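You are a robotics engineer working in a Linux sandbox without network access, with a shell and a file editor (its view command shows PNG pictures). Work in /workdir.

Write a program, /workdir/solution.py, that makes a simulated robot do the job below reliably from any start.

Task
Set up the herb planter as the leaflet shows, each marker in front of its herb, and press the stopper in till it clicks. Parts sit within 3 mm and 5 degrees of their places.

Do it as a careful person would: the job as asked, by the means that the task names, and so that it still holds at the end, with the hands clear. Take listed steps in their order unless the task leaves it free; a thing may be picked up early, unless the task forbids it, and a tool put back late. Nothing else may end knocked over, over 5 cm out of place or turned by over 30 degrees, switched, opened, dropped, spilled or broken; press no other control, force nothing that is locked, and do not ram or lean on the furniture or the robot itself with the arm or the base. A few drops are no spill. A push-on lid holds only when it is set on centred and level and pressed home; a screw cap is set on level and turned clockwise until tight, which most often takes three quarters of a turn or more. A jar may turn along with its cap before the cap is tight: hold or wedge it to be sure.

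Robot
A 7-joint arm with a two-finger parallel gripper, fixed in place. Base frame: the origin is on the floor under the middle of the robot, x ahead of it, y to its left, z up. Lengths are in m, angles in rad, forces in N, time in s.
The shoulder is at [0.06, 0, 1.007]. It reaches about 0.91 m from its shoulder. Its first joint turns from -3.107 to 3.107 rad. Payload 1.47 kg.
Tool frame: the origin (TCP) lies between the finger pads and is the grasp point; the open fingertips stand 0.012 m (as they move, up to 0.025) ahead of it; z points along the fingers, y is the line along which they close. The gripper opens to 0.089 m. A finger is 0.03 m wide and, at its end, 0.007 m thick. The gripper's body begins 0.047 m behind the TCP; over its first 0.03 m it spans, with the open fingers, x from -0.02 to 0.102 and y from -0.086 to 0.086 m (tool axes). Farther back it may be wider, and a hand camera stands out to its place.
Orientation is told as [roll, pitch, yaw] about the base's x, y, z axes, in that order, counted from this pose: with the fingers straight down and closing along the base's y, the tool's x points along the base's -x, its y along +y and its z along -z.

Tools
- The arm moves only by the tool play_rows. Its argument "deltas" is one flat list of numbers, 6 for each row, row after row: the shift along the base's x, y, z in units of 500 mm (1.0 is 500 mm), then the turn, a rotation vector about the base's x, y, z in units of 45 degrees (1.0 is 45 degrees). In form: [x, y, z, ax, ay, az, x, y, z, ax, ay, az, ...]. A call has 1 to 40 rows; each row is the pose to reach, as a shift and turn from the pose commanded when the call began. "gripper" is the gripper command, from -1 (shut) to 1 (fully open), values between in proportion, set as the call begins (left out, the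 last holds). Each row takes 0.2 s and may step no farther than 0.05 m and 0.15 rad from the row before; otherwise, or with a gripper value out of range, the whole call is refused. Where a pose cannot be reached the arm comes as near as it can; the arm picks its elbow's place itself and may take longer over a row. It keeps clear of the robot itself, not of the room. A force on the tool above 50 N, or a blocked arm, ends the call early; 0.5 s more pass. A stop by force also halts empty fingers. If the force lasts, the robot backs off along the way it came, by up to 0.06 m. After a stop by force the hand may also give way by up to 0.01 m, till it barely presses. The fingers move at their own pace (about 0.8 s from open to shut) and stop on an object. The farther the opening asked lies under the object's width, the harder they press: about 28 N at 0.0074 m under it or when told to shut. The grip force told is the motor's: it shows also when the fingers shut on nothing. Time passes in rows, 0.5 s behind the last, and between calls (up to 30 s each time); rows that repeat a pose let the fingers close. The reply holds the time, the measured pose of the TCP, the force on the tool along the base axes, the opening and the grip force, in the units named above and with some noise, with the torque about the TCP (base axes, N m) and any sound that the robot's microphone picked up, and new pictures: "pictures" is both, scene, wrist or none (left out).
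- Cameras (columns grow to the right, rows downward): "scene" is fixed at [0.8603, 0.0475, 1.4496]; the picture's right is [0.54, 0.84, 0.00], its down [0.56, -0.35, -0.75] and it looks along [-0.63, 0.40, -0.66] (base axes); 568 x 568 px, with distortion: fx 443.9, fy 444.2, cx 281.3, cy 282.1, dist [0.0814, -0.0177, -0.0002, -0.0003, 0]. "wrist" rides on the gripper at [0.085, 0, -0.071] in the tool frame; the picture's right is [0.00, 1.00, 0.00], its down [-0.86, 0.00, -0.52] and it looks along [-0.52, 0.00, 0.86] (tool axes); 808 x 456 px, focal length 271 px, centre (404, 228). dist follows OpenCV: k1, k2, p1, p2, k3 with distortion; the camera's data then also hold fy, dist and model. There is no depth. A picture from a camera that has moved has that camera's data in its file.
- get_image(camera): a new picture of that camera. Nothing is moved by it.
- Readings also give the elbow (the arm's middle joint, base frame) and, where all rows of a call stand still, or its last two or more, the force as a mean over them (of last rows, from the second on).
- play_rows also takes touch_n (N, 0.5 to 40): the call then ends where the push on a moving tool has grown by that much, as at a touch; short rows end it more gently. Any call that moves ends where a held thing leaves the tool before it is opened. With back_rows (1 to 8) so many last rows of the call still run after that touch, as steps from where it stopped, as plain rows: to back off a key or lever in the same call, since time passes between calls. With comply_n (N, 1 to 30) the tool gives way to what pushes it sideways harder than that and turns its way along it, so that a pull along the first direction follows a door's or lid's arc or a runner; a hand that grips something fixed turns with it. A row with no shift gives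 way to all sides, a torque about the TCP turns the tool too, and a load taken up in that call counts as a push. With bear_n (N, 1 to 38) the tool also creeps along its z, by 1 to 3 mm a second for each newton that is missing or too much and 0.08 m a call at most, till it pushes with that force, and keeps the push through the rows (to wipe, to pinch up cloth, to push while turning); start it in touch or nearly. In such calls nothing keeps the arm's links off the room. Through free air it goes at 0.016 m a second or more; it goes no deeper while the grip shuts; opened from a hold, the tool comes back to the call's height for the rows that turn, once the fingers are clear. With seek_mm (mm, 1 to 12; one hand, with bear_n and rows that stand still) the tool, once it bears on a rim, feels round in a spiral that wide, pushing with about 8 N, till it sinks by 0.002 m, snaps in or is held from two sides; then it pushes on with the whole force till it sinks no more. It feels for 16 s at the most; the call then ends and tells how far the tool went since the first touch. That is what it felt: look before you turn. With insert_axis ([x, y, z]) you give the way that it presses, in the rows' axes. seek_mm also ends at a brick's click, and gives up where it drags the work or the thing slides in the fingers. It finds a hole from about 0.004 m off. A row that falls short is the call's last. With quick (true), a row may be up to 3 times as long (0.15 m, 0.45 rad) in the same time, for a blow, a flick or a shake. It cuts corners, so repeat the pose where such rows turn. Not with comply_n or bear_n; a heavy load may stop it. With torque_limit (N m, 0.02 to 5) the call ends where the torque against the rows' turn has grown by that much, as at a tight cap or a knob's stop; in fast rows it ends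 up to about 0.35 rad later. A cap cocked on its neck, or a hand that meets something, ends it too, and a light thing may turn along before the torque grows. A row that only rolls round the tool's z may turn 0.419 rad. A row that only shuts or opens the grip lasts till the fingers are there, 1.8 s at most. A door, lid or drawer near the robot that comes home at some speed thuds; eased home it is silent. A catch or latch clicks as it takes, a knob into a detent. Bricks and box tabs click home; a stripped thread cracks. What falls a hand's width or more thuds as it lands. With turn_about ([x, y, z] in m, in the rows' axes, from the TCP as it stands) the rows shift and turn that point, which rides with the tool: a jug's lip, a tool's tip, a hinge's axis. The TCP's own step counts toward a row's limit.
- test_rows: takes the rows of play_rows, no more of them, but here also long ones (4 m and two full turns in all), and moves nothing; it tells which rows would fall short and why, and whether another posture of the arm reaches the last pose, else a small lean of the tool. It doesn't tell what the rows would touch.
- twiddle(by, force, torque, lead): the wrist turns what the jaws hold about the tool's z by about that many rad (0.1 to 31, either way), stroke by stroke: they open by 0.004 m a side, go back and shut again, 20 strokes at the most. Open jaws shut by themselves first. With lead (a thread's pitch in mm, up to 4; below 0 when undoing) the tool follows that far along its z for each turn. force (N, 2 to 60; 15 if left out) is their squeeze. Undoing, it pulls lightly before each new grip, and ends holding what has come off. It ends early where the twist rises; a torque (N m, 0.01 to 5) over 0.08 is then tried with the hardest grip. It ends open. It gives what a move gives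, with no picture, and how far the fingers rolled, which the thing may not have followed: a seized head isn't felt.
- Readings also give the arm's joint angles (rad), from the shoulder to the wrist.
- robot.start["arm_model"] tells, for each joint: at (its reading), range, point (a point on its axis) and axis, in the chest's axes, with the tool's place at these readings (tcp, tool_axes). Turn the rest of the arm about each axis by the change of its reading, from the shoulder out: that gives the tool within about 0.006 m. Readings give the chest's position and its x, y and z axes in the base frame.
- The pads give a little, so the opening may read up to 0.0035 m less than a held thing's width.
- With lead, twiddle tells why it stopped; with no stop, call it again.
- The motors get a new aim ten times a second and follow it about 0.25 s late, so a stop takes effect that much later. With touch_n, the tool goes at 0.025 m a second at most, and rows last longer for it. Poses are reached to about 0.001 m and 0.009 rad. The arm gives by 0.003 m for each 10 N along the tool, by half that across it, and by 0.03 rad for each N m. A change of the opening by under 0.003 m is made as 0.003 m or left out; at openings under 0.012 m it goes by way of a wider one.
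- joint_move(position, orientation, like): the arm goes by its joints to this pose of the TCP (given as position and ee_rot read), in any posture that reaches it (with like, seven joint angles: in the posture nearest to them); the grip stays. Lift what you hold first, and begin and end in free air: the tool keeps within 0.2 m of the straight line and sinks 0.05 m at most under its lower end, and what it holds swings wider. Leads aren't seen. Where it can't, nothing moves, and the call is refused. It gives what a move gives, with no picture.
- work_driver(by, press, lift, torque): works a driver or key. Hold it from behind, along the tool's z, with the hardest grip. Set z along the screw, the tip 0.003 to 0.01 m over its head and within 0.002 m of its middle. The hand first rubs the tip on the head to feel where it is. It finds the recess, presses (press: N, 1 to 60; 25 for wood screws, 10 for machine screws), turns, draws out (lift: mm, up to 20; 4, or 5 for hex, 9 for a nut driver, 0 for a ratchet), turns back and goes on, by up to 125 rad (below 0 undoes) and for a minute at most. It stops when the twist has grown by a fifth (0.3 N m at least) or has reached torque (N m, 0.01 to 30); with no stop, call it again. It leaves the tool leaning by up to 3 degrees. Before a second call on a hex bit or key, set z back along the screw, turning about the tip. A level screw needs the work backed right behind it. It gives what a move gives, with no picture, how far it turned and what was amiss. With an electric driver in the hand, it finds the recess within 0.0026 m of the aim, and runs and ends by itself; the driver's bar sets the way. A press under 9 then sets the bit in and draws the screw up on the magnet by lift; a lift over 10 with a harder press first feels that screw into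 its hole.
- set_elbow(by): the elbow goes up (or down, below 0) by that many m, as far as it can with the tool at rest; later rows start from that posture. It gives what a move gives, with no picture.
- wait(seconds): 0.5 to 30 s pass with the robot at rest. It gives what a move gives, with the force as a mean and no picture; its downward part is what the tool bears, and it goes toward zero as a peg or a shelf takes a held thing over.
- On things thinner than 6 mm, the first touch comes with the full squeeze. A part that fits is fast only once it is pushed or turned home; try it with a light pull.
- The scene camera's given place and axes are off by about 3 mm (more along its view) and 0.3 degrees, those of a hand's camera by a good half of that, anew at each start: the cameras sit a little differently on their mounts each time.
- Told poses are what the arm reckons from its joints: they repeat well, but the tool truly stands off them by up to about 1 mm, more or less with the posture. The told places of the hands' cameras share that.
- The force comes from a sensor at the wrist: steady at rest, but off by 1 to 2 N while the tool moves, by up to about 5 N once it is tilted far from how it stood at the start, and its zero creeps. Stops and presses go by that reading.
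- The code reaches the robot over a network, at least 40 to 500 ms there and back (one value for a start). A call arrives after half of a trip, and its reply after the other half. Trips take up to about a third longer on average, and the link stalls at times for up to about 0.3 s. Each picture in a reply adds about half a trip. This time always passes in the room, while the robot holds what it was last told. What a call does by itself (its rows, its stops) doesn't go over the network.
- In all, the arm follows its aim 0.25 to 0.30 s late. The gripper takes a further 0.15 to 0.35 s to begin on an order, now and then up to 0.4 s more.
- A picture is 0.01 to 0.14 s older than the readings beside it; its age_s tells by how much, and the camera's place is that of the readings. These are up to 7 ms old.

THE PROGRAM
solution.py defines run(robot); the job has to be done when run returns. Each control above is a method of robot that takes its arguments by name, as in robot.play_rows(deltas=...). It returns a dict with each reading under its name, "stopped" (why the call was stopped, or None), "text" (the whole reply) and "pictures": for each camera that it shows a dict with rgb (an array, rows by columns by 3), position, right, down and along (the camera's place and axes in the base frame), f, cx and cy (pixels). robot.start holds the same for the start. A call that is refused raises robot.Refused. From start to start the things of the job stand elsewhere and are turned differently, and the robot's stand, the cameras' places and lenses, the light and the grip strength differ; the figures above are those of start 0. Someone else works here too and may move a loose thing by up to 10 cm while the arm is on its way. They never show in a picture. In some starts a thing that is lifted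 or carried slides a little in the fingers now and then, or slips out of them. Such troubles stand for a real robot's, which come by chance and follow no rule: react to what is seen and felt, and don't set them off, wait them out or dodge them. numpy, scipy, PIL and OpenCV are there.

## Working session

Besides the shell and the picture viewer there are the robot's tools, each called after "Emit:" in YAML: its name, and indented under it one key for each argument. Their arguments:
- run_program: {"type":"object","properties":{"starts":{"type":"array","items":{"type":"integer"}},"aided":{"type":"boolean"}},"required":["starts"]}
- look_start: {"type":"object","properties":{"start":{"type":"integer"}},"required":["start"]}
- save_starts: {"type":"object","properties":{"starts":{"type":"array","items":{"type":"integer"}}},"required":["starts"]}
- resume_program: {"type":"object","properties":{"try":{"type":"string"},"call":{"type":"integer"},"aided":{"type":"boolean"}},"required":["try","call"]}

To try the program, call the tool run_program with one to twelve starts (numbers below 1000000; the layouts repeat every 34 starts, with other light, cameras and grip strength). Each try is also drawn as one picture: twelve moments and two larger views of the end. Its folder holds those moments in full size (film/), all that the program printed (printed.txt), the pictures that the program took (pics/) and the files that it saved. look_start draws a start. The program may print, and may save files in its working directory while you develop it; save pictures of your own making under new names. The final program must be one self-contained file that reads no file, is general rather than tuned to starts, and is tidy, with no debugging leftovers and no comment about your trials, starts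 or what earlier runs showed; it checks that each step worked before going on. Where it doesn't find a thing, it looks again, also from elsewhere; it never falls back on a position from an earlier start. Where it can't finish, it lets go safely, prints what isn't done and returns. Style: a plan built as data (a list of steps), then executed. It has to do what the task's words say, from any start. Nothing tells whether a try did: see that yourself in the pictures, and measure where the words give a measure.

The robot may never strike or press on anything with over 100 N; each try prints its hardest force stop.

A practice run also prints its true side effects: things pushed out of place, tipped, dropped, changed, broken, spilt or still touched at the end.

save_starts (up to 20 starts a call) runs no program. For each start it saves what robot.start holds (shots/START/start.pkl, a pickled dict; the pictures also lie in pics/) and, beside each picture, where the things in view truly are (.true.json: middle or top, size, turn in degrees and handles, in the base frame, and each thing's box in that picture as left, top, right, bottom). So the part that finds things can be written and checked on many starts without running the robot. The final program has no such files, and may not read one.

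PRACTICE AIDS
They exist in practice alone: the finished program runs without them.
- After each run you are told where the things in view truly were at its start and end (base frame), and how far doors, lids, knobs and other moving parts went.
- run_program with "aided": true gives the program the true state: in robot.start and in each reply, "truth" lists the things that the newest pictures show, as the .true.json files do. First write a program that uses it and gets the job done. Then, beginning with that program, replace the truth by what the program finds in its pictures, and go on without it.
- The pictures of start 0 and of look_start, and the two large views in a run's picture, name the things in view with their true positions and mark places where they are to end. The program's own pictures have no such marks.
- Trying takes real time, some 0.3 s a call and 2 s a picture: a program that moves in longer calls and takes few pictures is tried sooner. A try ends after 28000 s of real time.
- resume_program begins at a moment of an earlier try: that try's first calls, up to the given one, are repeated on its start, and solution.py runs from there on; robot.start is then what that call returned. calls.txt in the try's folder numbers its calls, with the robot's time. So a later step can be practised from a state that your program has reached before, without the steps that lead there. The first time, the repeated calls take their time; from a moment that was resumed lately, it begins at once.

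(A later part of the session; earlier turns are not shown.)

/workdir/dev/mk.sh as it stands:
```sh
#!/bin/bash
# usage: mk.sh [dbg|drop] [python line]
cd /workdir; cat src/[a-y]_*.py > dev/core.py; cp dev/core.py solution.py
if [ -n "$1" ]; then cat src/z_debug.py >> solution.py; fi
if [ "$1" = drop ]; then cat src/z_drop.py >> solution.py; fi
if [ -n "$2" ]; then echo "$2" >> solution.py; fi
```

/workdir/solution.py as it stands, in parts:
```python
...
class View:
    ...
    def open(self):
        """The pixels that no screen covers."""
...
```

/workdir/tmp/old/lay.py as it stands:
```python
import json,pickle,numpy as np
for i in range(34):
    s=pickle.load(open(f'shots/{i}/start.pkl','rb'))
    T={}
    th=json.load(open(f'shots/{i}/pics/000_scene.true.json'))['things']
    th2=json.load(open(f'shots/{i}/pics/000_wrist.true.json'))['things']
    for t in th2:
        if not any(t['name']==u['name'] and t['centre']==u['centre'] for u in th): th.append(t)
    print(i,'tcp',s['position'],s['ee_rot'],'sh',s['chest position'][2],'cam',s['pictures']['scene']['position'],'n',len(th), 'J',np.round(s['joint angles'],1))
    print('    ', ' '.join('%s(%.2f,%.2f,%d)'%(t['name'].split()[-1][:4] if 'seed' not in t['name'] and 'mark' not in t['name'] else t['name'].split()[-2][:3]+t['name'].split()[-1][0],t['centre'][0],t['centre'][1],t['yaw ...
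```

```bash
cd /workdir; sed -n 1,340p src/f_job.py
```

```text
# ---------------------------------------------------------------- looking around

CLEAR_Z = TABLE_Z + 0.117        # above the tallest loose part
CARRY_Z = TABLE_Z + 0.045        # for the underside of a load
DECK_Z = TABLE_Z + 0.071
DECK_FIT = (0.01, 0.01, 0.0005, 0.002, 0.002, 0.1)
MOUNT_ERROR = (0.002, 0.002, 0.004, 0.005, 0.005, 0.005)
SURVEY = np.radians([(34, 90), (10, 90), (-14, 90), (14, -90), (-10, -90), (-34, -90)])      # bearings and twists


def survey_poses(bearing, radius=0.52):
    return [from_polar(radius, bearing + offset, TABLE_Z + 0.32, twist) for offset, twist in SURVEY]


def levelled(T, height):
    return pose((*T[:2, 3], height), (0, 0, heading_of(T)))


def resting(model, tilt, support):
    """A pose of the part, tipped by this angle, on a surface at this height."""
    attitude = pose(turn=(tilt, 0, 0))
    return raised(attitude, support - extent(placed(model.solids, attitude))[0])


class Bench:
    """What is known of the things on the table, and the ways to learn more."""

    def __init__(self, robot):
        self.arm = Arm(robot)
        self.mount = np.eye(4)
        self.tint = table_tint(robot.start['pictures']['wrist']['rgb'])
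        self.planter = None
        self.leaflet = None
        self.loose = {}          # name: pose
        self.lost = {}           # name: the place where it was last known to be
        self.holders = {}        # name: solid
        self.overview = []       # the views of the first survey
        self.vacated = []        # the solids of the parts, as they stood before they were taken
        self.fitted = {}         # name: pose in the planter's frame
        self.load = None         # the step whose part is in the fingers
        self.held = None         # that part's pose in the tool frame

    def solids(self, without=()):
        """Everything that stands in the way, but for the named things."""
        solids = ROBOT_SOLIDS + list(self.holders.values())
        poses = dict(self.loose)
        if self.leaflet is not None:
            solids += placed(LEAFLET.solids, self.leaflet)
        if self.planter is not None:
            poses.update({name: self.planter @ T for name, T in self.fitted.items()})
            solids += [] if 'planter' in without else placed(PLANTER.solids, self.planter)
        for name in sorted(poses.keys() - set(without)):
            solids += placed(STEPS[name].model.solids, poses[name])
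        return solids

    def load_solids(self, tool):
        return placed(self.load.model.solids, tool @ self.held) if self.load else []

    def moving_points(self):
        """Points on the hand and on what it holds, in the tool frame."""
        return np.vstack([hand_points(round(self.arm.opening, 3))]
                         + [solid.surface(0.012) for solid in self.load_solids(np.eye(4))])

    def travel(self, goal):
        """Goes to a pose: briskly over the tops of the parts when empty, slowly and low with a load."""
        floor, pace = (CARRY_Z, 0.5) if self.load else (CLEAR_Z, 1.0)
        self.arm.follow(self.arm.route(goal, self.moving_points(), self.solids(), floor, bool(self.load)), pace)

    def view_of(self, picture):
        tool = camera_pose(picture) @ inverse(CAMERA)
        view = View(picture, self.tint, placed(finger_solids(self.arm.opening), tool))
        view.camera = view.told @ self.mount
        return view

    def picture(self):
        return self.arm.hold(pictures='wrist')['pictures']['wrist']

    def look(self):
        return self.view_of(self.picture())

    def aside(self, point):
        """How far along the table a point lies from the planter.  Beyond the parts there may be a wall."""
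        return abs(apply(yawed(-polar(self.planter)[1]), point - (*SHOULDER, 0))[1])

    def look_at(self, points, height, without=(), tried=()):
        """Takes a picture from where these points show best, and from elsewhere than the views already tried."""
        points = points[::1 + len(points) // 60]
        solids, body, now = self.solids(), self.moving_points(), polar(self.arm.tool)
        lean = now[4:] if self.load else (0, 0, 0)
        screens = finger_solids(self.arm.opening) + self.load_solids(np.eye(4))
        others = [solid for solid in self.solids(without) if solid.distance(points).min() < 0.15]
        limit, choices = max(self.aside(points.mean(0)), 0.33), []
        for place in grid(points.mean(0), 0.13, 0.065):
            radius, bearing = polar(pose(place))[:2]
            for twist in np.radians(range(-120, 121, 30)):
                tool = from_polar(np.clip(radius, 0.30, 0.64), bearing, TABLE_Z + height, twist, *lean)
                eye = (tool @ CAMERA)[:3, 3]
                if max(self.aside(eye), self.aside(tool[:3, 3])) > limit + 0.01:
                    continue
                cost = norm(eye - points).mean() + 0.02 * abs(twist - now[3])
                cost += sum(np.exp(-norm(eye - view.eye) / 0.08) for view in tried)
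                choices.append((cost - in_sight(tool, points, placed(screens, tool) + others), tool))
        for _, tool in sorted(choices, key=by_score):
            if gaps(apply(tool, body), solids).min() > 0.02 and self.arm.chain.strain(tool) < 1:
                self.travel(tool)
                return self.look()
        raise Trouble('there is no place to look from')

    def look_around(self, centre, radius, height, count):
        """Views of a stretch of the table from several sides."""
        views = []
        for _ in range(count):
            views.append(self.look_at(grid(centre, radius, radius / 3), height, tried=views))
        return views

    def sweep(self, poses):
        """Views of the whole table from these poses."""
        pictures = []
        for tool in poses:
            self.travel(tool)
            pictures.append(self.picture())
        self.tint = np.median([table_tint(picture['rgb']) for picture in pictures], 0)
        return [self.view_of(picture) for picture in pictures]

    def spot(self, views, model, centre, radius, rest=0.0):
        """The rough pose of an upright thing that looks like this model and is not yet known, or None."""
        matches = search(views, model, pose((0, 0, TABLE_Z + rest)), centre, radius, 1, self.solids())
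        return next((T for score, T in matches if score > model.likeness), None)

    def note(self, step, T):
        self.loose[step.name] = T
        if step.rest and lean_of(T) < 0.1 and abs(T[2, 3] - TABLE_Z - step.rest) < 0.002:
            self.holders[step.name] = HOLDER.at(T)

    def survey(self):
        """Looks over the whole table, and notes where everything stands."""
        views = [View(picture, table_tint(picture['rgb'])) for picture in self.arm.robot.start['pictures'].values()]
        glimpse = self.spot(views, PLANTER, (0.3, 0.1), 0.8)
        bearing = polar(self.arm.tool if glimpse is None else glimpse)[1]
        self.arm.unwind(survey_poses(bearing)[0])
        for radius in (0.52, 0.42):
            self.take_stock(self.sweep(survey_poses(bearing, radius)))
            if self.leaflet is not None and len(self.loose) == len(PLAN):
                return
            bearing = bearing if self.planter is None else polar(self.planter)[1]
        if self.planter is None:
            raise Trouble('the planter is nowhere to be seen')

    def take_stock(self, views):
        """Adds the things that these views show to those already known."""
        self.overview += views
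        if self.planter is None:
            self.planter = self.spot(views, PLANTER, (0.3, 0.1), 0.8)
        if self.planter is None:
            return
        centre = self.planter[:3, 3]
        if self.leaflet is None:
            radius, bearing = polar(self.planter)[:2]
            T = self.spot(views, LEAFLET, from_polar(radius + 0.22, bearing, TABLE_Z, 0)[:3, 3], 0.28)
            if T is not None:
                self.leaflet = fit(views, LEAFLET, T, (0.03, 0.03, 0, 0, 0, 0.1), reaches=(12, 8, 5, 3)).pose
        for step in PLAN:
            T = None if step.name in self.loose else self.spot(views, step.model, centre, 0.7, step.rest)
            if T is not None:
                self.note(step, T)

    def calibrate(self):
        """Finds how the camera truly sits on the hand, by viewing the deck from all sides."""
        self.find(STEPS['deck'])
        radius, bearing = polar(self.loose['deck'])[:2]
        views = []
        for twist in np.array((2.3, 0.8, -0.8, -2.3)) * np.sign(polar(self.arm.tool)[3]):
            self.travel(from_polar(np.clip(radius, 0.34, 0.55), bearing, TABLE_Z + 0.19, twist) @ pose((0.025, 0, 0)))
            views.append(self.look())
        seen = recognise(views[-1:], DECK, self.loose['deck'], 0.13, freedom=(0.01, 0.01, 0.003, 0.005, 0.005, 0.1))
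        if not seen:
            self.lose('deck')
            raise Trouble('the deck is not where it was')
        self.loose['deck'] = levelled(seen.pose, TABLE_Z)
        seen = fit(views, DECK, self.loose['deck'], (0.01, 0.01, 0, 0.001, 0.001, 0.1),
                   reaches=(9, 6, 4, 2.5, 2, 2), mount=MOUNT_ERROR)
        if seen.quality < 0.85:
            raise Trouble('the views of the deck do not agree')
        self.mount = self.mount @ seen.mount
        self.loose['deck'] = levelled(seen.pose, TABLE_Z)

    def lose(self, name):
        self.lost[name] = self.loose.pop(name)[:3, 3]

    def find(self, step):
        """Makes sure that a part's place is known, looking farther and farther afield."""
        if step.name in self.loose:
            return
        centre = np.array([*self.lost.get(step.name, self.planter[:3, 3])[:2], TABLE_Z + 0.03])
        bearing = polar(self.planter)[1]
        if step.name in self.lost and self.pick_out(step, self.look_around(centre, 0.13, 0.22, 3), centre, 0.22):
            return
        for radius in (0.52, 0.40):
            if self.pick_out(step, self.sweep(survey_poses(bearing, radius)), centre, 0.8):
                return
        raise Trouble(f'the {step.name} is nowhere to be seen')

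    def pick_out(self, step, views, centre, radius):
        """Looks closely at the best matches for a part in these views; whether one of them is that part."""
        model, matches = step.model, []
        for tilt in (0,) if model is DECK else (0, np.pi / 2):
            table = resting(model, tilt, TABLE_Z + (0 if tilt else step.rest))
            matches += search(views, model, table, centre, radius, 2, self.solids())
            matches += search(views, model, resting(model, tilt, DECK_Z), self.planter[:3, 3], 0.14, 1, self.solids())
        for score, T in distinct(matches)[:3]:
            if score > 0.25 * model.likeness:
                anchor = apply(T, model.anchor)
                close = self.look_around(anchor, max(model.size, 0.03), anchor[2] - TABLE_Z + 0.13, 3)
                seen = identify(close, model, anchor, self.solids())
                if seen:
                    self.note(step, levelled(seen.pose, seen.pose[2, 3]) if lean_of(seen.pose) < 0.05 else seen.pose)
                    return True
        return False

    def track_planter(self, view, radius=0.13):
        """Updates the planter's pose from a picture, by its deck once that is on; whether it was seen."""
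        others = self.solids(['planter', 'deck']) + self.load_solids(self.arm.tool)
        if 'deck' in self.fitted:
            deck = self.fitted['deck']
            seen = recognise([view], DECK, levelled(self.planter, TABLE_Z) @ deck, radius, others, DECK_FIT)
        else:
            deck = np.eye(4)
            seen = recognise([view], PLANTER, self.planter, radius, others)
        if seen:
            self.planter = seen.pose @ inverse(deck)
        return seen is not None

    def view_planter(self, height=0.22):
        """Looks at the planter, from one place after another, until it is seen."""
        views = []
        for attempt in range(4):
            rim = PLANTER.outline[PLANTER.outline[:, 2] > 0.03, :3] + 0.008 * UP
            views.append(self.look_at(apply(self.planter, rim), height + 0.04 * attempt, tried=views))
            if self.track_planter(views[-1], 0.13 * (1 + attempt)):
                return views[-1]
        raise Trouble('the planter is nowhere to be seen')

    def orient_planter(self):
        """Finds out which end of the planter has the float's socket."""
        views = []
        for _ in range(4):
            ends = [self.planter @ yawed(turn) for turn in (0, np.pi)]
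            rims = np.vstack([apply(T, spokes(12) * 0.02 + (*FLOAT_HOLE, 0.02)) for T in ends])
            views.append(self.look_at(rims, 0.19, tried=views))
            view = views[-1] if self.track_planter(views[-1]) else self.view_planter()
            for turn in (0, np.pi):
                if (socket_contrast(view, self.planter @ yawed(turn)) or 0) > 0.16:
                    self.planter = self.planter @ yawed(turn)
                    return
        raise Trouble("the planter's socket is not to be seen")

    def inspect(self, step, views):
        """Whether these views show a part properly in its seat; notes how it truly sits."""
        seat = pose(step.seat) @ yawed(heading_of(self.fitted[step.name]))
        others = self.solids([step.name])
        seen = fit(views, step.model, self.planter @ seat, (step.play, step.play, 0.002, 0.02, 0.02, 0.03), others=others)
        found = inverse(self.planter) @ seen.pose
        error = inverse(seat) @ found
        if (seen.quality < 0.55 or seen.points < 10 or not has_colours(views, step.model, seen.pose, others)
                or norm(error[:2, 3]) > step.play + 0.0015 or abs(error[2, 3]) > 0.0025 or lean_of(error) > 0.07):
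            return False
        if step.model is not DECK:
            self.fitted[step.name] = found
        return True

    def confirm(self, step, views):
        """Whether a part is in its seat, by these views or by further ones."""
        views = list(views)
        top = step.model.edges[:, :3][step.model.edges[:, 2] + step.seat[2] > min(0.07, step.seat[2] + 0.015)]
        for _ in range(3):
            if views and self.inspect(step, views):
                return True
            points = apply(self.planter @ self.fitted[step.name], top)
            views.append(self.look_at(points, 0.17, [step.name], views))
            self.track_planter(views[-1])
        return self.inspect(step, views)


# ---------------------------------------------------------------- choosing how to hold a part

MAX_LEAN = np.radians(55)
SPARES = ((0.020, 0.0), (0.010, 1.0))    # by how much the fingers stand wider on their way down, and its cost
LET_GO = 0.009                           # by how much they open to let a part go
NO_WAY = (np.inf, None)


def spins(model):
    count = model.symmetry or 24
    return [yawed(2 * np.pi * k / count) for k in range(count)]


def short_by(step, held, opening):
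    """How far above its seat a part is when the fingertips come down beside its hole."""
    lowest = apply(inverse(held), [(x, 0, fingertip(opening)) for x in (-0.015, 0.015)])[:, 2].min()
    return max(step.depth - lowest, 0)


def blindness(model, held, opening):
    """A cost for a hold in which the camera sees few of the part's edges."""
    eye = CAMERA[:3, 3]
    count = unhidden(eye, facing_edges(eye, model, held)[0], finger_solids(opening), 0.0015).sum()
    return 3 * max(1 - count / (2 * FEW_POINTS), 0)


class Planner(Bench):
    """Weighs the ways to take a part and to put it down.  Each choice comes as (cost, pose of the part)."""

    def __init__(self, robot):
        super().__init__(robot)
        self.failed = []         # tool poses at which something went wrong

    def best_of(self, step, choices, held, opening, watched):
        """The choice that leaves the hand most room, suits the arm and lets the camera see the watched points."""
        solids, hand, rough = self.solids([step.name]), hand_points(round(opening, 3)), []
        for cost, part in choices:
            tool = part @ inverse(held)
            if -tool[2, 2] < np.cos(MAX_LEAN):
                continue
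            points = apply(tool, hand)
            room = gaps(points, solids) if points[:, 2].min() > TABLE_Z + 0.001 else np.zeros(1)
            if room.min() > 0.0005:
                cost += 3 * (np.maximum(1 - room / 0.016, 0) ** 2).sum()
                cost += 2 * (1 - in_sight(raised(tool, 0.04), watched, solids))
                alike = np.array([T[:3, 1] @ tool[:3, 1] for T in self.failed if apart(T, tool) < 0.05])
                rough.append((cost + (alike ** 8 * (3 + alike)).sum(), part, tool))
        best = NO_WAY
        for cost, part, tool in sorted(rough, key=by_score):
            if cost < best[0]:
                lifted = raised(tool, max(CLEAR_Z - part[2, 3], 0.02))
                best = min(best, (cost + max(map(self.arm.chain.strain, (tool, lifted))), part), key=by_score)
        return best

    def best_pick(self, step, held, opening):
```

```bash
cd /workdir; sed -n 340,700p src/f_job.py
```

```text
    def best_pick(self, step, held, opening):
        """The part where it is, spun as suits the hand."""
        part = self.loose[step.name]
        watched = apply(part, step.model.outline[::8, :3]) + 0.003 * UP
        return self.best_of(step, [(0, part @ spin) for spin in spins(step.model)], held, opening, watched)

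    def seat_of(self, step):
        """A part's seat in the planter's frame."""
        return pose((*self.fitted[step.host][:2, 3], step.seat[2]) if step.host else step.seat)

    def best_seat(self, step, held, width):
        """The part just above its seat, spun as suits the hand."""
        short = short_by(step, held, width)
        if short > step.depth - 0.003:
            return NO_WAY
        seat = raised(self.planter @ self.seat_of(step), short + 0.002)
        watched = apply(self.planter, DECK.outline[::5, :3] + (0, 0, 0.060))
        return self.best_of(step, [(0, seat @ spin) for spin in spins(step.model)], held, width + LET_GO, watched)

    def bare_places(self, step):
        """A few places within easy reach where the table is bare enough for this part."""
        bearing, ranked = polar(self.planter)[1], []
        for radius in (0.36, 0.42, 0.48, 0.54):
            for offset in np.linspace(-1, 1, 17):
                place = from_polar(radius, bearing + offset, TABLE_Z, 0)[:3, 3]
                disc = grid(place, min(step.model.size, 0.07) + 0.03, 0.01)
                bare = np.any([np.all(view.shows(disc, 'table'), 0) for view in self.overview]
                              + [solid.distance(disc) < 0.02 for solid in self.vacated], 0).mean()
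                room = gaps(place[None] + 0.02 * UP, self.solids([step.name]), 0.2).min()
                if bare > 0.9 and room > 0.04:
                    ranked.append((10 * bare + 8 * room - 4 * abs(radius - 0.48), pose(place)))
        return [T[:3, 3] for _, T in distinct(ranked, 0.1)[:3]]

    def best_stop(self, step, held, width, places):
        """The part on the table: upright if it can be, else on its side with its top towards the arm."""
        choices = []
        for place in places:
            outwards = pose((*place[:2], 0), (0, 0, polar(pose(place))[1] - np.pi / 2))
            lying = [outwards @ yawed(turn) @ resting(step.model, np.pi / 2, TABLE_Z) for turn in (-0.5, 0, 0.5)]
            choices += [(4, T @ spin) for T in lying if step.model is not DECK for spin in spins(step.model)]
            choices += [(0, outwards @ pose((0, 0, TABLE_Z), (0, 0, turn))) for turn in np.arange(12) * np.pi / 6
                        if not step.rest]
        return self.best_of(step, choices, held, width + LET_GO, np.array(places))

    def choose_grasp(self, step, destination):
        """The width, hold, opening and pose of the part that suit both the taking and the destination, or None."""
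        best = NO_WAY
        holds = [(cost + blindness(step.model, held, grip.width), grip, held)
                 for grip in step.grips for cost, held in grip.holds()]
        for cost, grip, held in sorted(holds, key=by_score):
            putting = None
            for spare, extra in SPARES:
                if cost + extra + (putting or 0) < best[0]:
                    taking, part = self.best_pick(step, held, grip.width + spare)
                    if cost + extra + taking < best[0]:
                        putting = destination(step, held, grip.width)[0] if putting is None else putting
                        best = min(best, (cost + extra + taking + putting, (grip.width, held, grip.width + spare, part)),
                                   key=by_score)
        return best[1]


# ---------------------------------------------------------------- handling the parts

STEADY = (0.0001, 0.0001, 0.0001, 0.001, 0.001, 0.001)
SLID = (0.0001, 0.0001, 0.004, 0.001, 0.001, 0.001)
SWUNG = (0.001, 0.0002, 0.004, 0.003, 0.12, 0.003)
SLIDES = (0, 0.003, 0.006, 0.010, 0.014, 0.019, 0.025)
FEELERS = [np.zeros(3), np.zeros(3), *(0.001 * spokes(4)), *(0.002 * spokes(6))]     # aims around a hole, in turn


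class Assembler(Planner):
    """Carries out the steps of the plan."""

    def __init__(self, robot):
        super().__init__(robot)
        self.width = 0.0         # the opening at which the load was gripped
        self.done = set()        # names of the steps that are done and checked

    def approach(self, step, held, part):
        """Lowers the open hand around a part, looking on the way.  None, if the part has been moved."""
        tips = apply(part @ inverse(held), hand_points(round(self.arm.opening, 3)))[:, 2].min()
        above = extent(placed(step.model.solids, part))[1] + 0.012 - tips
        self.travel(raised(part @ inverse(held), max(CLEAR_Z - tips, above)))
        for height in (above, 0) if CLEAR_Z - tips > above + 0.012 else (0,):
            seen = recognise([self.look()], step.model, part, 0.13, self.solids([step.name]))
            if not seen:
                self.lose(step.name)
                return None
            self.note(step, seen.pose)
            if apart(seen.pose, part) > 0.012 or norm(turn_of(seen.pose @ inverse(part))) > 0.2:
                return None
            part = seen.pose
            grasp = part @ inverse(held)
            self.arm.move(raised(grasp, self.arm.tool[2, 3] - grasp[2, 3]))
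            self.arm.lower(self.arm.tool[2, 3] - grasp[2, 3] - height, 4, 0.003)
            if self.arm.tool[2, 3] - grasp[2, 3] > height + 0.003:
                self.failed.append(grasp)
                raise Trouble(f'the hand met something on its way to the {step.name}')
        return part

    def pick(self, step):
        """Takes a part so that it can go straight into its seat, or failing that, so that it can be put down better."""
        for _ in range(4):
            self.find(step)
            grasp = self.choose_grasp(step, self.best_seat)
            if not grasp:
                places = self.bare_places(step)
                grasp = places and self.choose_grasp(step, partial(self.best_stop, places=places))
            if not grasp:
                self.lose(step.name)
                raise Trouble(f'the {step.name} cannot be reached')
            width, held, opening, part = grasp
            self.arm.set_opening(opening)
            part = self.approach(step, held, part)
            if part is not None:
                return self.grip(step, width, part)
            self.back_off()
        raise Trouble(f'the {step.name} does not stay in one place')

    def grip(self, step, width, part):
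        """Shuts the fingers on a part, measures how it sits in them and lifts it."""
        opening = self.arm.opening
        self.arm.set_opening(0)
        seen = fit([self.look()], step.model, part, (0.002, 0.002, 0.0003, 0.002, 0.002, 0.03),
                   others=self.solids([step.name]))
        if abs(self.arm.opening - width) > 0.004 or (seen.quality < 0.3 and seen.points >= FEW_POINTS):
            self.arm.set_opening(opening)
            self.failed.append(self.arm.tool)
            raise Trouble(f'the fingers missed the {step.name}')
        self.vacated += placed(step.model.solids, self.loose.pop(step.name))
        self.load, self.held, self.width = step, inverse(self.arm.tool) @ seen.pose, self.arm.opening
        self.back_off()

    def emptied(self):
        return self.arm.opening < 0.55 * self.width

    def track_load(self, view):
        """Updates the held part's pose in the fingers, if the picture shows that it has slid."""
        if self.emptied():
            raise Trouble(f'the {self.load.name} slipped out')
        model, tool, others = self.load.model, self.arm.tool, self.solids()
        part = tool @ self.held
        pads = pose(apply(tool, (0, 0, fingertip(self.arm.opening) - 0.008)), (0, 0, heading_of(tool)))
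        quality = fit([view], model, part, STEADY, pads, others, (2, 2)).quality
        for freedom, enough, gain in ((SLID, 0.85, 0.12), (SWUNG, 0.6, 0.2)):
            if quality < enough:
                best = max((fit([view], model, raised(part, -slide), freedom, pads, others)
                            for slide in SLIDES), key=lambda seen: seen.quality)
                if best.quality > max(quality + gain, 0.5):
                    self.held, quality = inverse(tool) @ best.pose, best.quality

    def watch(self, step):
        """Takes a picture with the part over its seat, and updates where both of them are."""
        before, view = self.planter, self.look()
        self.track_load(view)
        seen = step.model is not DECK and self.track_planter(view)
        if apart(before, self.planter) > 0.01 or ('deck' in self.fitted and not seen):
            self.failed.append(self.arm.tool)
            self.back_off()
            self.view_planter()
            raise Trouble('the planter is not where it was')
        if 'deck' not in self.fitted:        # from this close, too little of the bare planter shows for a fine fit
            self.planter = before
        if step.host:
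            self.inspect(STEPS[step.host], [view])

    def misfit(self, step, spin):
        """The held part's pose, counted from its seat."""
        return inverse(self.planter @ self.seat_of(step) @ spin) @ self.arm.tool @ self.held

    def line_up(self, step, spin, offset):
        """Brings the held part to an offset from its seat, by what the pictures show."""
        points = step.model.outline[:, :3]
        for _ in range(4):
            self.arm.move(self.planter @ self.seat_of(step) @ spin @ pose(offset) @ inverse(self.held), 0.5)
            self.watch(step)
            errors = apply(self.misfit(step, spin), points) - points - offset
            if norm(errors[:, :2]).max() < max(0.55 * step.play, 0.0008):
                return

    def insert(self, step, spin):
        """Lowers the held part into its hole, feeling around if it stands on the rim."""
        hover = max(step.depth + 0.004, step.hover)
        for aim in FEELERS:
            self.line_up(step, spin, aim + hover * UP)
            short = short_by(step, self.held, self.arm.opening)
            self.arm.lower(self.misfit(step, spin)[2, 3] - short + 0.002, 5)
            height = self.misfit(step, spin)[2, 3]
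            if height < short + (0.0035 if step.snaps else 0.0025):
                return
            self.arm.rise(max(hover - height, 0.003))
        self.failed.append(self.arm.tool)
        self.back_off()
        self.set_down()
        raise Trouble(f'the {step.name} does not go in')

    def place(self, step):
        """Puts the held part in its seat."""
        if 'deck' not in self.fitted:
            self.view_planter(0.19)
        goal = self.best_seat(step, self.held, self.arm.opening)[1]
        if goal is None:
            self.set_down()
            raise Trouble(f'the {step.name} needs another grip')
        spin = yawed(heading_of(inverse(self.planter) @ goal))
        self.travel(raised(goal, CLEAR_Z - goal[2, 3]) @ inverse(self.held))
        self.watch(step)
        self.insert(step, spin)
        if step.snaps and short_by(step, self.held, self.arm.opening) == 0:
            self.arm.push(28)
        self.fitted[step.name] = self.seat_of(step) @ spin
        self.let_go()

    def press(self, step):
        """Presses a seated part home with the tips of the shut fingers."""
        top = self.planter @ raised(self.fitted[step.name], extent(step.model.solids)[1])
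        choices = []
        for tilt in TILTS[np.abs(TILTS) < 0.4]:
            tips = inverse(pitched(tilt) @ DOWN @ pose((0.015 * np.sign(tilt) * (abs(tilt) > 0.01), 0, -fingertip(0))))
            cost, T = self.best_of(step, [(5 * abs(tilt), top @ spin) for spin in spins(step.model)], tips, 0, top[None, :3, 3])
            choices += [(cost, T @ inverse(tips))] if T is not None else []
        if not choices:
            raise Trouble(f'the {step.name} cannot be reached')
        tool = min(choices, key=by_score)[1]
        self.arm.set_opening(0)
        self.travel(raised(tool, 0.05))
        self.arm.lower(0.045, 4)
        self.arm.push(36)
        self.back_off()

    def set_down(self):
        """Puts the held part on a bare place of the table."""
        step = self.load
        places = self.bare_places(step)
        goal = self.best_stop(step, self.held, self.arm.opening, places)[1] if places else None
        if goal is None:
            raise Trouble(f'there is no place to put the {step.name} down')
        lift = CLEAR_Z - TABLE_Z
        self.travel(raised(goal, lift) @ inverse(self.held))
        self.track_load(self.look())
        self.arm.move(raised(goal, lift) @ inverse(self.held))
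        self.arm.lower(lift + 0.003, 3)
        self.note(step, goal)
        self.let_go()

    def let_go(self):
        self.load = None
        self.arm.set_opening(self.arm.opening + LET_GO)
        self.back_off()

    def back_off(self):
        """Takes the hand, with what it holds, straight up and out from among the parts."""
        points = apply(self.arm.tool, self.moving_points())
        lift = Relief(self.solids(), 0.02).lift(points, 0.015, CARRY_Z if self.load else CLEAR_Z)
        if lift > 0.001:
            self.arm.rise(min(lift, 0.16))

    def recover(self):
        """Finds out whether the part is still held after a trouble, and gets the hand into free air."""
        self.arm.hold(3)
        if self.load and self.emptied():
            step, part, self.load = self.load, self.arm.tool @ self.held, None
            self.lost[step.name] = part[:3, 3]
            seat = equivalent(step.model, self.planter @ self.seat_of(step), part)
            if norm((seat - part)[:2, 3]) < 0.02:
                self.fitted[step.name] = inverse(self.planter) @ seat
            self.arm.set_opening(self.width + LET_GO)
        self.back_off()
        self.arm.straighten()

    def complete(self, step):
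        """Does what remains to be done of a step, and checks the result."""
        self.arm.straighten()
        if step.name not in self.fitted:
            if not self.load:
                self.pick(step)
            self.arm.clicked = False
            self.place(step)
        view = self.look()
        if step.model is not DECK:
            self.track_planter(view)
        if not self.confirm(step, [view]):
            self.lost[step.name] = (self.planter @ self.fitted.pop(step.name))[:3, 3]
            raise Trouble(f'the {step.name} is not in its seat')
        if step.snaps and not self.arm.clicked:
            self.press(step)
            if not self.arm.clicked:
                raise Trouble(f'the {step.name} did not click')
        self.failed.clear()
        self.done.add(step.name)

    def review(self):
        """Looks the finished planter over from two sides, and strikes off what is not in its seat."""
        views = [self.view_planter(0.19)]
        views.append(self.look_at(apply(self.planter, [step.seat[:2] + (0.09,) for step in PLAN]), 0.19, STEPS, views))
        for step in PLAN:
            if step.name in self.done and not step.model.hollow and not self.confirm(step, views):
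                self.done.discard(step.name)

    def persist(self, action, *arguments, attempts=8):
        """Does something, recovering from troubles and trying again."""
        for attempt in range(attempts):
            try:
                if attempt:
                    self.recover()
                return action(*arguments)
            except Trouble:
                if attempt == attempts - 1:
                    raise

    def withdraw(self):
        """Puts down whatever is still held, and takes the hand well clear."""
        if self.load:
            try:
                self.persist(lambda: self.load and self.set_down(), attempts=2)
            except Trouble:
                self.arm.lower(0.3, 3, 0.003)
                self.let_go()
        self.back_off()
        radius, bearing, height, twist = polar(self.arm.tool)[:4]
        self.travel(from_polar(np.clip(radius, 0.35, 0.5), bearing, max(height, TABLE_Z + 0.25), twist))


def run(robot):
    job = Assembler(robot)
    try:
        for stage in (job.survey, job.calibrate, job.orient_planter):
            job.persist(stage, attempts=4)
        for step in PLAN:
            job.persist(job.complete, step)
        job.persist(job.review, attempts=2)
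    except Trouble as trouble:
        print('Gave up:', trouble)
    try:
        job.withdraw()
    except Trouble as trouble:
        print('The hand could not withdraw:', trouble)
    missing = [step.name for step in PLAN if step.name not in job.done]
    print('Not done: ' + ', '.join(missing) if missing else 'The herb planter is set up.')
```

```bash
cd /workdir; cat src/z_debug.py src/z_drop.py; cat dev/replay.py dev/step.sh dev/ev.sh dev/sub.py; ps aux | grep feas; cat tmp/f0.txt tmp/f1.txt | wc -l
```

```text
# ---- debugging
import time as _time, pickle as _pickle, traceback as _tb
np.set_printoptions(precision=1, suppress=True, linewidth=220)
_LOUD = False
_LOG = open('log.txt', 'w')
_S = {'calls': 0, 'pics': 0, 'truth': {}, 't': 0, 'job': None}
_TN = {'float': 'water level float', 'deck': 'planter deck', 'rosemary seedling': 'rosemary seedling', 'basil seedling': 'purple basil seedling',
       'thyme seedling': 'golden thyme seedling', 'stopper': 'filler stopper', 'planter': 'green herb planter'}
def _log(*a, loud=False):
    a = [x.split('; the commanded')[0] if isinstance(x, str) else x for x in a]
    print('[c%d p%d t%.0f]' % (_S['calls'], _S['pics'], _S['t']), *a, file=_LOG, flush=True)
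    if loud: print('[c%d p%d]' % (_S['calls'], _S['pics']), *a)
def _p(T): return None if T is None else '%s h%.1f l%.1f' % (T[:3, 3] * 1000, np.degrees(heading_of(T)), np.degrees(min(lean_of(T), np.pi - lean_of(T))))
def _e(T): return None if T is None else '%s r%s' % (T[:3, 3] * 1000, np.degrees(turn_of(T)))
def _name(m):
    for k, s in STEPS.items():
        if s.model is m: return k
    return 'planter' if m is PLANTER else 'leaflet'
def _true(name, near):
    n = 'planting cup' if name.endswith('cup') else _TN.get(name, name)
    c = [t for t in _S['truth'] if t['name'] == n]
    if not c: return ''
    t = min(c, key=lambda t: norm(np.array(t['centre']) - near[:3, 3]))
    h = t['size'][2] / 2
    return 'TRUE d%s yaw %s tilt %s' % ((np.array(t['centre']) - apply(near, (0, 0, h))) * 1000, t['yaw'], t['tilt'])
def _wrap(cls, name, fn):
    old = getattr(cls, name) if cls else globals()[name]
    new = lambda *a, **k: fn(old, *a, **k)
    setattr(cls, name, new) if cls else globals().__setitem__(name, new)
def _take(old, self, r):
    _S['j'] = np.round(r['joint angles'], 2).tolist(), r['elbow'][2]
    if 'time' in r: _S['t'] = r['time']
    if r is not self.robot.start: _S['calls'] += 1
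    if r.get('pictures'):
        _S['pics'] += 1
        _S['truth'] = r.get('truth') or {}
    old(self, r)
    if r.get('pictures') and _S['job'] is not None:
        j = _S['job']
        _pickle.dump(dict(tool=self.tool, opening=self.opening, mount=j.mount, tint=j.tint, planter=j.planter, leaflet=j.leaflet, loose=dict(j.loose), fitted=dict(j.fitted),
                          load=j.load and j.load.name, held=j.held, truth=r.get('truth'), cams={k: {a: b for a, b in v.items() if a != 'rgb'} for k, v in r['pictures'].items()}), _ST); _ST.flush()
    if r.get('truth'):
        _watch(self, r['truth'])
    if r['stopped'] or 'heard' in r['text']:
        _log('   stop:', r['stopped'], [l for l in r['text'].split('\n') if 'heard' in l], 'F', r['force'], 'w', r['gripper_width'], _p(self.tool))
    return r
_LAST = {}
def _watch(arm, truth):
    j = _S['job']
    load = j and j.load and ('planting cup' if j.load.name.endswith('cup') else _TN.get(j.load.name, j.load.name))
    if not load: _LAST.pop('hand', None)
    cand = [t for t in truth if t['name'] == load]
    if cand:
        if 'hand' not in _LAST: _LAST['hand'] = dict(held=j.held, w=arm.opening, d=None)
        H = _LAST['hand']; exp = apply(arm.tool @ H['held'], (0, 0, cand[0]['size'][2] / 2))
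        t = min(cand, key=lambda t: norm(t['centre'] - exp)); d = (t['centre'] - exp) * 1000
        if H['d'] is None: H['d'], H['tilt'] = d, t['tilt']
        if arm.opening < H['w'] + 0.003 and (norm(d - H['d']) > 2.2 or abs(t['tilt'] - H['tilt']) > 1):
            _log('   truly slid', load, (d - H['d']) @ yawed(heading_of(arm.tool))[:3, :3], 'tilt', t['tilt'], 'w', arm.opening, loud=_LOUD); H['d'], H['tilt'] = d, t['tilt']
    for t in truth:
        c = np.array(t['centre'])
        if t['name'] == load or (j and j.load is None and norm(c - arm.tool[:3, 3]) < 0.07): _LAST.pop(t['name'], None)
        elif t['name'] != 'planting cup':
            if t['name'] in _LAST and norm(c - _LAST[t['name']]) > 0.004: _log('   truly moved', t['name'], (c - _LAST[t['name']]) * 1000, 'tilt', t['tilt'], 'yaw', t['yaw'], loud=_LOUD)
            _LAST[t['name']] = c
_ST = open('states.pkl', 'wb')
_wrap(Arm, 'take', _take)
def _fit(old, views, model, start, freedom=LEVEL, *a, **k):
    f = old(views, model, start, freedom, *a, **k)
    _log('      fit', _name(model), len(views), 'q%.2f n%d' % (f.quality, f.points), _p(f.pose), 'd', _e(inverse(start) @ f.pose), _true(_name(model), f.pose))
    return f
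_wrap(None, 'fit', _fit)
def _search(old, views, model, *a, **k):
    t = _time.time(); r = old(views, model, *a, **k)
    _log('      search', _name(model), len(views), ['%.2f %s' % (s, _p(T)) for s, T in r], '%.1fs' % (_time.time() - t))
    return r
_wrap(None, 'search', _search)
def _show(fmt):
    def fn(old, self, *a, **k):
        t = _time.time(); r = old(self, *a, **k); _log('  ', old.__name__, fmt(self, r, *a, **k), '%.1fs' % (_time.time() - t)); return r
    return fn
_wrap(Bench, 'calibrate', _show(lambda s, r: (_e(s.mount), turn_of(s.mount) * 1000)))
_wrap(Bench, 'travel', _show(lambda s, r, g: (_p(g), _S['j'])))
_wrap(Bench, 'orient_planter', _show(lambda s, r: _p(s.planter)))
_wrap(Arm, 'lower', _show(lambda s, r, d, f, *a: ('%.1f' % (d * 1000), f, _p(s.tool), r['force'])))
_wrap(Arm, 'set_opening', _show(lambda s, r, o: (o, s.opening)))
_wrap(Planner, 'choose_grasp', _show(lambda s, r, st, d: (st.name, None) if not r else (st.name, r[0], round(r[2], 3), _p(r[3] @ inverse(r[1])), np.round(polar(r[3] @ inverse(r[1])), 2).tolist(), _e(inverse(r[1])))))
_wrap(Assembler, 'line_up', _show(lambda s, r, st, spin, o: _e(s.misfit(st, spin))))
_wrap(Bench, 'inspect', _show(lambda s, r, st, v: (st.name, r, len(v), _e(inverse(pose(st.seat) @ yawed(heading_of(s.fitted[st.name]))) @ s.fitted[st.name]))))
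_wrap(Bench, 'pick_out', _show(lambda s, r, st, *a: (st.name, r, _p(s.loose.get(st.name)))))
_wrap(Planner, 'bare_places', _show(lambda s, r, st: [np.round(p * 1000).tolist() for p in r]))
_wrap(Assembler, 'press', _show(lambda s, r, st: s.arm.clicked))
_wrap(Arm, 'push', _show(lambda s, r, f: (f, s.clicked, _p(s.tool))))
_wrap(Arm, 'unwind', _show(lambda s, r, T: (_S['j'], _p(s.tool))))
def _track(old, self, view):
    h = self.held; r = old(self, view)
    if h is not self.held: _log('   SLID', self.load.name, _e(inverse(h) @ self.held), loud=_LOUD)
    return r
_wrap(Assembler, 'track_load', _track)
def _do(old, self, step):
    _log('== ', step.name); return old(self, step)
_wrap(Assembler, 'complete', _do)
def _rev(old, self):
    _log('==  review'); return old(self)
_wrap(Assembler, 'review', _rev)
def _init(old, self, robot):
    old(self, robot); _S['job'] = self
_wrap(Bench, '__init__', _init)
def _tr(self, *a):
    Exception.__init__(self, *a); _log('TROUBLE', *a, [f.name for f in _tb.extract_stack()[-12:-1] if f.name[0] not in '_<' and f.name != 'fn'][-3:], loud=_LOUD)
Trouble.__init__ = _tr


# ---- drop harness
_DROP = dict(rng=None, armed=False, seen=set(), p=0.5, only=None)
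def _place(old, self, step):
    D = _DROP
    if D['rng'] is None: D['rng'] = np.random.default_rng(int(abs(self.arm.robot.start['pictures']['wrist']['rgb'].astype(int).sum())))
    if step.name not in D['seen']:
        D['seen'].add(step.name)
        D['armed'] = D['rng'].random() < D['p'] and (not D['only'] or any(k in step.name for k in D['only']))
    return old(self, step)
_wrap(Assembler, 'place', _place)
def _play(old, self, start, poses, **o):
    D = _DROP; j = _S['job']
    if D['armed'] and j.load and len(poses) > 5 and not o:
        D['armed'] = False
        k = int(D['rng'].integers(1, len(poses) - 3))
        old(self, start, poses[:k])
        old(self, poses[k - 1], poses[k:k + 4], gripper=float(2 * (self.opening + 0.012) / FULL_OPENING - 1))
        old(self, self.tool, [self.tool] * 5, gripper=-1.0)
        _log('DROPPED', j.load.name, 'at', _p(self.tool @ j.held), 'planter frame', apply(inverse(j.planter), self.tool[:3, 3]) * 1000)
        return dict(stopped='dropped by the harness')
    return old(self, start, poses, **o)
_wrap(Arm, 'play', _play)
def _persist(old, self, action, *a, **k):
    try: return old(self, action, *a, **k)
    except Trouble:
        if not a or not isinstance(a[0], Step) or a[0].name == 'deck' or self.load: raise
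        _log('FAILED', a[0].name, loud=True)
_wrap(Assembler, 'persist', _persist)
from core import *
from draw import overlay
from sheet import grid as sgrid
import pickle,glob,os,sys
np.set_printoptions(precision=2,suppress=True,linewidth=200)
def rundir(r): return sorted(glob.glob('/workdir/runs/%s*'%r))[0] if not os.path.isdir(str(r)) else r
def states(r):
    d=rundir(r); f=open(d+'/states.pkl','rb'); o=[None,None]
    try:
        while True: o.append(pickle.load(f))
    except EOFError: pass
    files=sorted(glob.glob(d+'/pics/*_wrist.png')); k=1
    for s in o[2:]:
        if 'wrist' in s['cams']: s['file']=files[k]; k+=1
    return o
class Fake:
    def __init__(s): s.start=pickle.load(open('/workdir/shots/0/start.pkl','rb'))
def job_at(s):
    j=Assembler(Fake()); j.arm.tool=s['tool']; j.arm.opening=s['opening']
    for k in ('mount','tint','planter','leaflet','held'): setattr(j,k,s[k])
    j.loose=dict(s['loose']); j.fitted=dict(s['fitted']); j.load=STEPS.get(s['load'])
    return j
def view(s,tint=None):
    j=job_at(s)
    if tint is not None: j.tint=tint
    return j.view_of(dict(s['cams']['wrist'],rgb=cv2.imread(s['file'])[:,:,::-1].copy()))
def P(T): return '%s h%.1f l%.1f'%(T[:3,3]*1000,np.degrees(heading_of(T)),np.degrees(lean_of(T)))
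def E(T): return '%s r%s'%(T[:3,3]*1000,np.degrees(turn_of(T)))
#!/bin/bash
# usage: step.sh run name [exclude]
f=$(ls -d /workdir/runs/$1*|head -1)/log.txt
awk -v n="$2" '/== /{on=index($0,n)>0} on' $f | grep -v "${3:-zzzz}" | sed 's/the force on the tool changed by as much as was asked; the commanded pose now lies on the row.s line, as far as the tool came//; s/ t[0-9]*\] */] /; s/ \+/ /g; s/ l0.0 / /' | cut -c1-${W:-170}
#!/bin/bash
# events of runs
for d in /workdir/runs/$1*; do echo "## $(basename $d): $(tail -n 1 $d/printed.txt | cut -c1-150)"; grep -E "${2:-TROUBLE|DROPPED|FAILED|pick_out|truly moved}" $d/log.txt | grep -v "by the harness" | sed 's/ t[0-9]*\] */] /; s/ \+/ /g; s/stopped in row//' | cut -c1-${W:-170}; done
def sub(f,a,b,n=1):
    f='/workdir/src/'+f
    s=open(f).read(); assert s.count(a)>=1,(f,a); open(f,'w').write(s.replace(a,b) if n==0 else s.replace(a,b,n))
agent     6225  0.0  0.0   4320  2624 ?        S    14:37   0:00 grep feas
40
```

```bash
cd /workdir; pkill -f feas.py; dev/mk.sh dbg; python -c "import ast;ast.parse(open('solution.py').read())"
```

```text
(no output)
```

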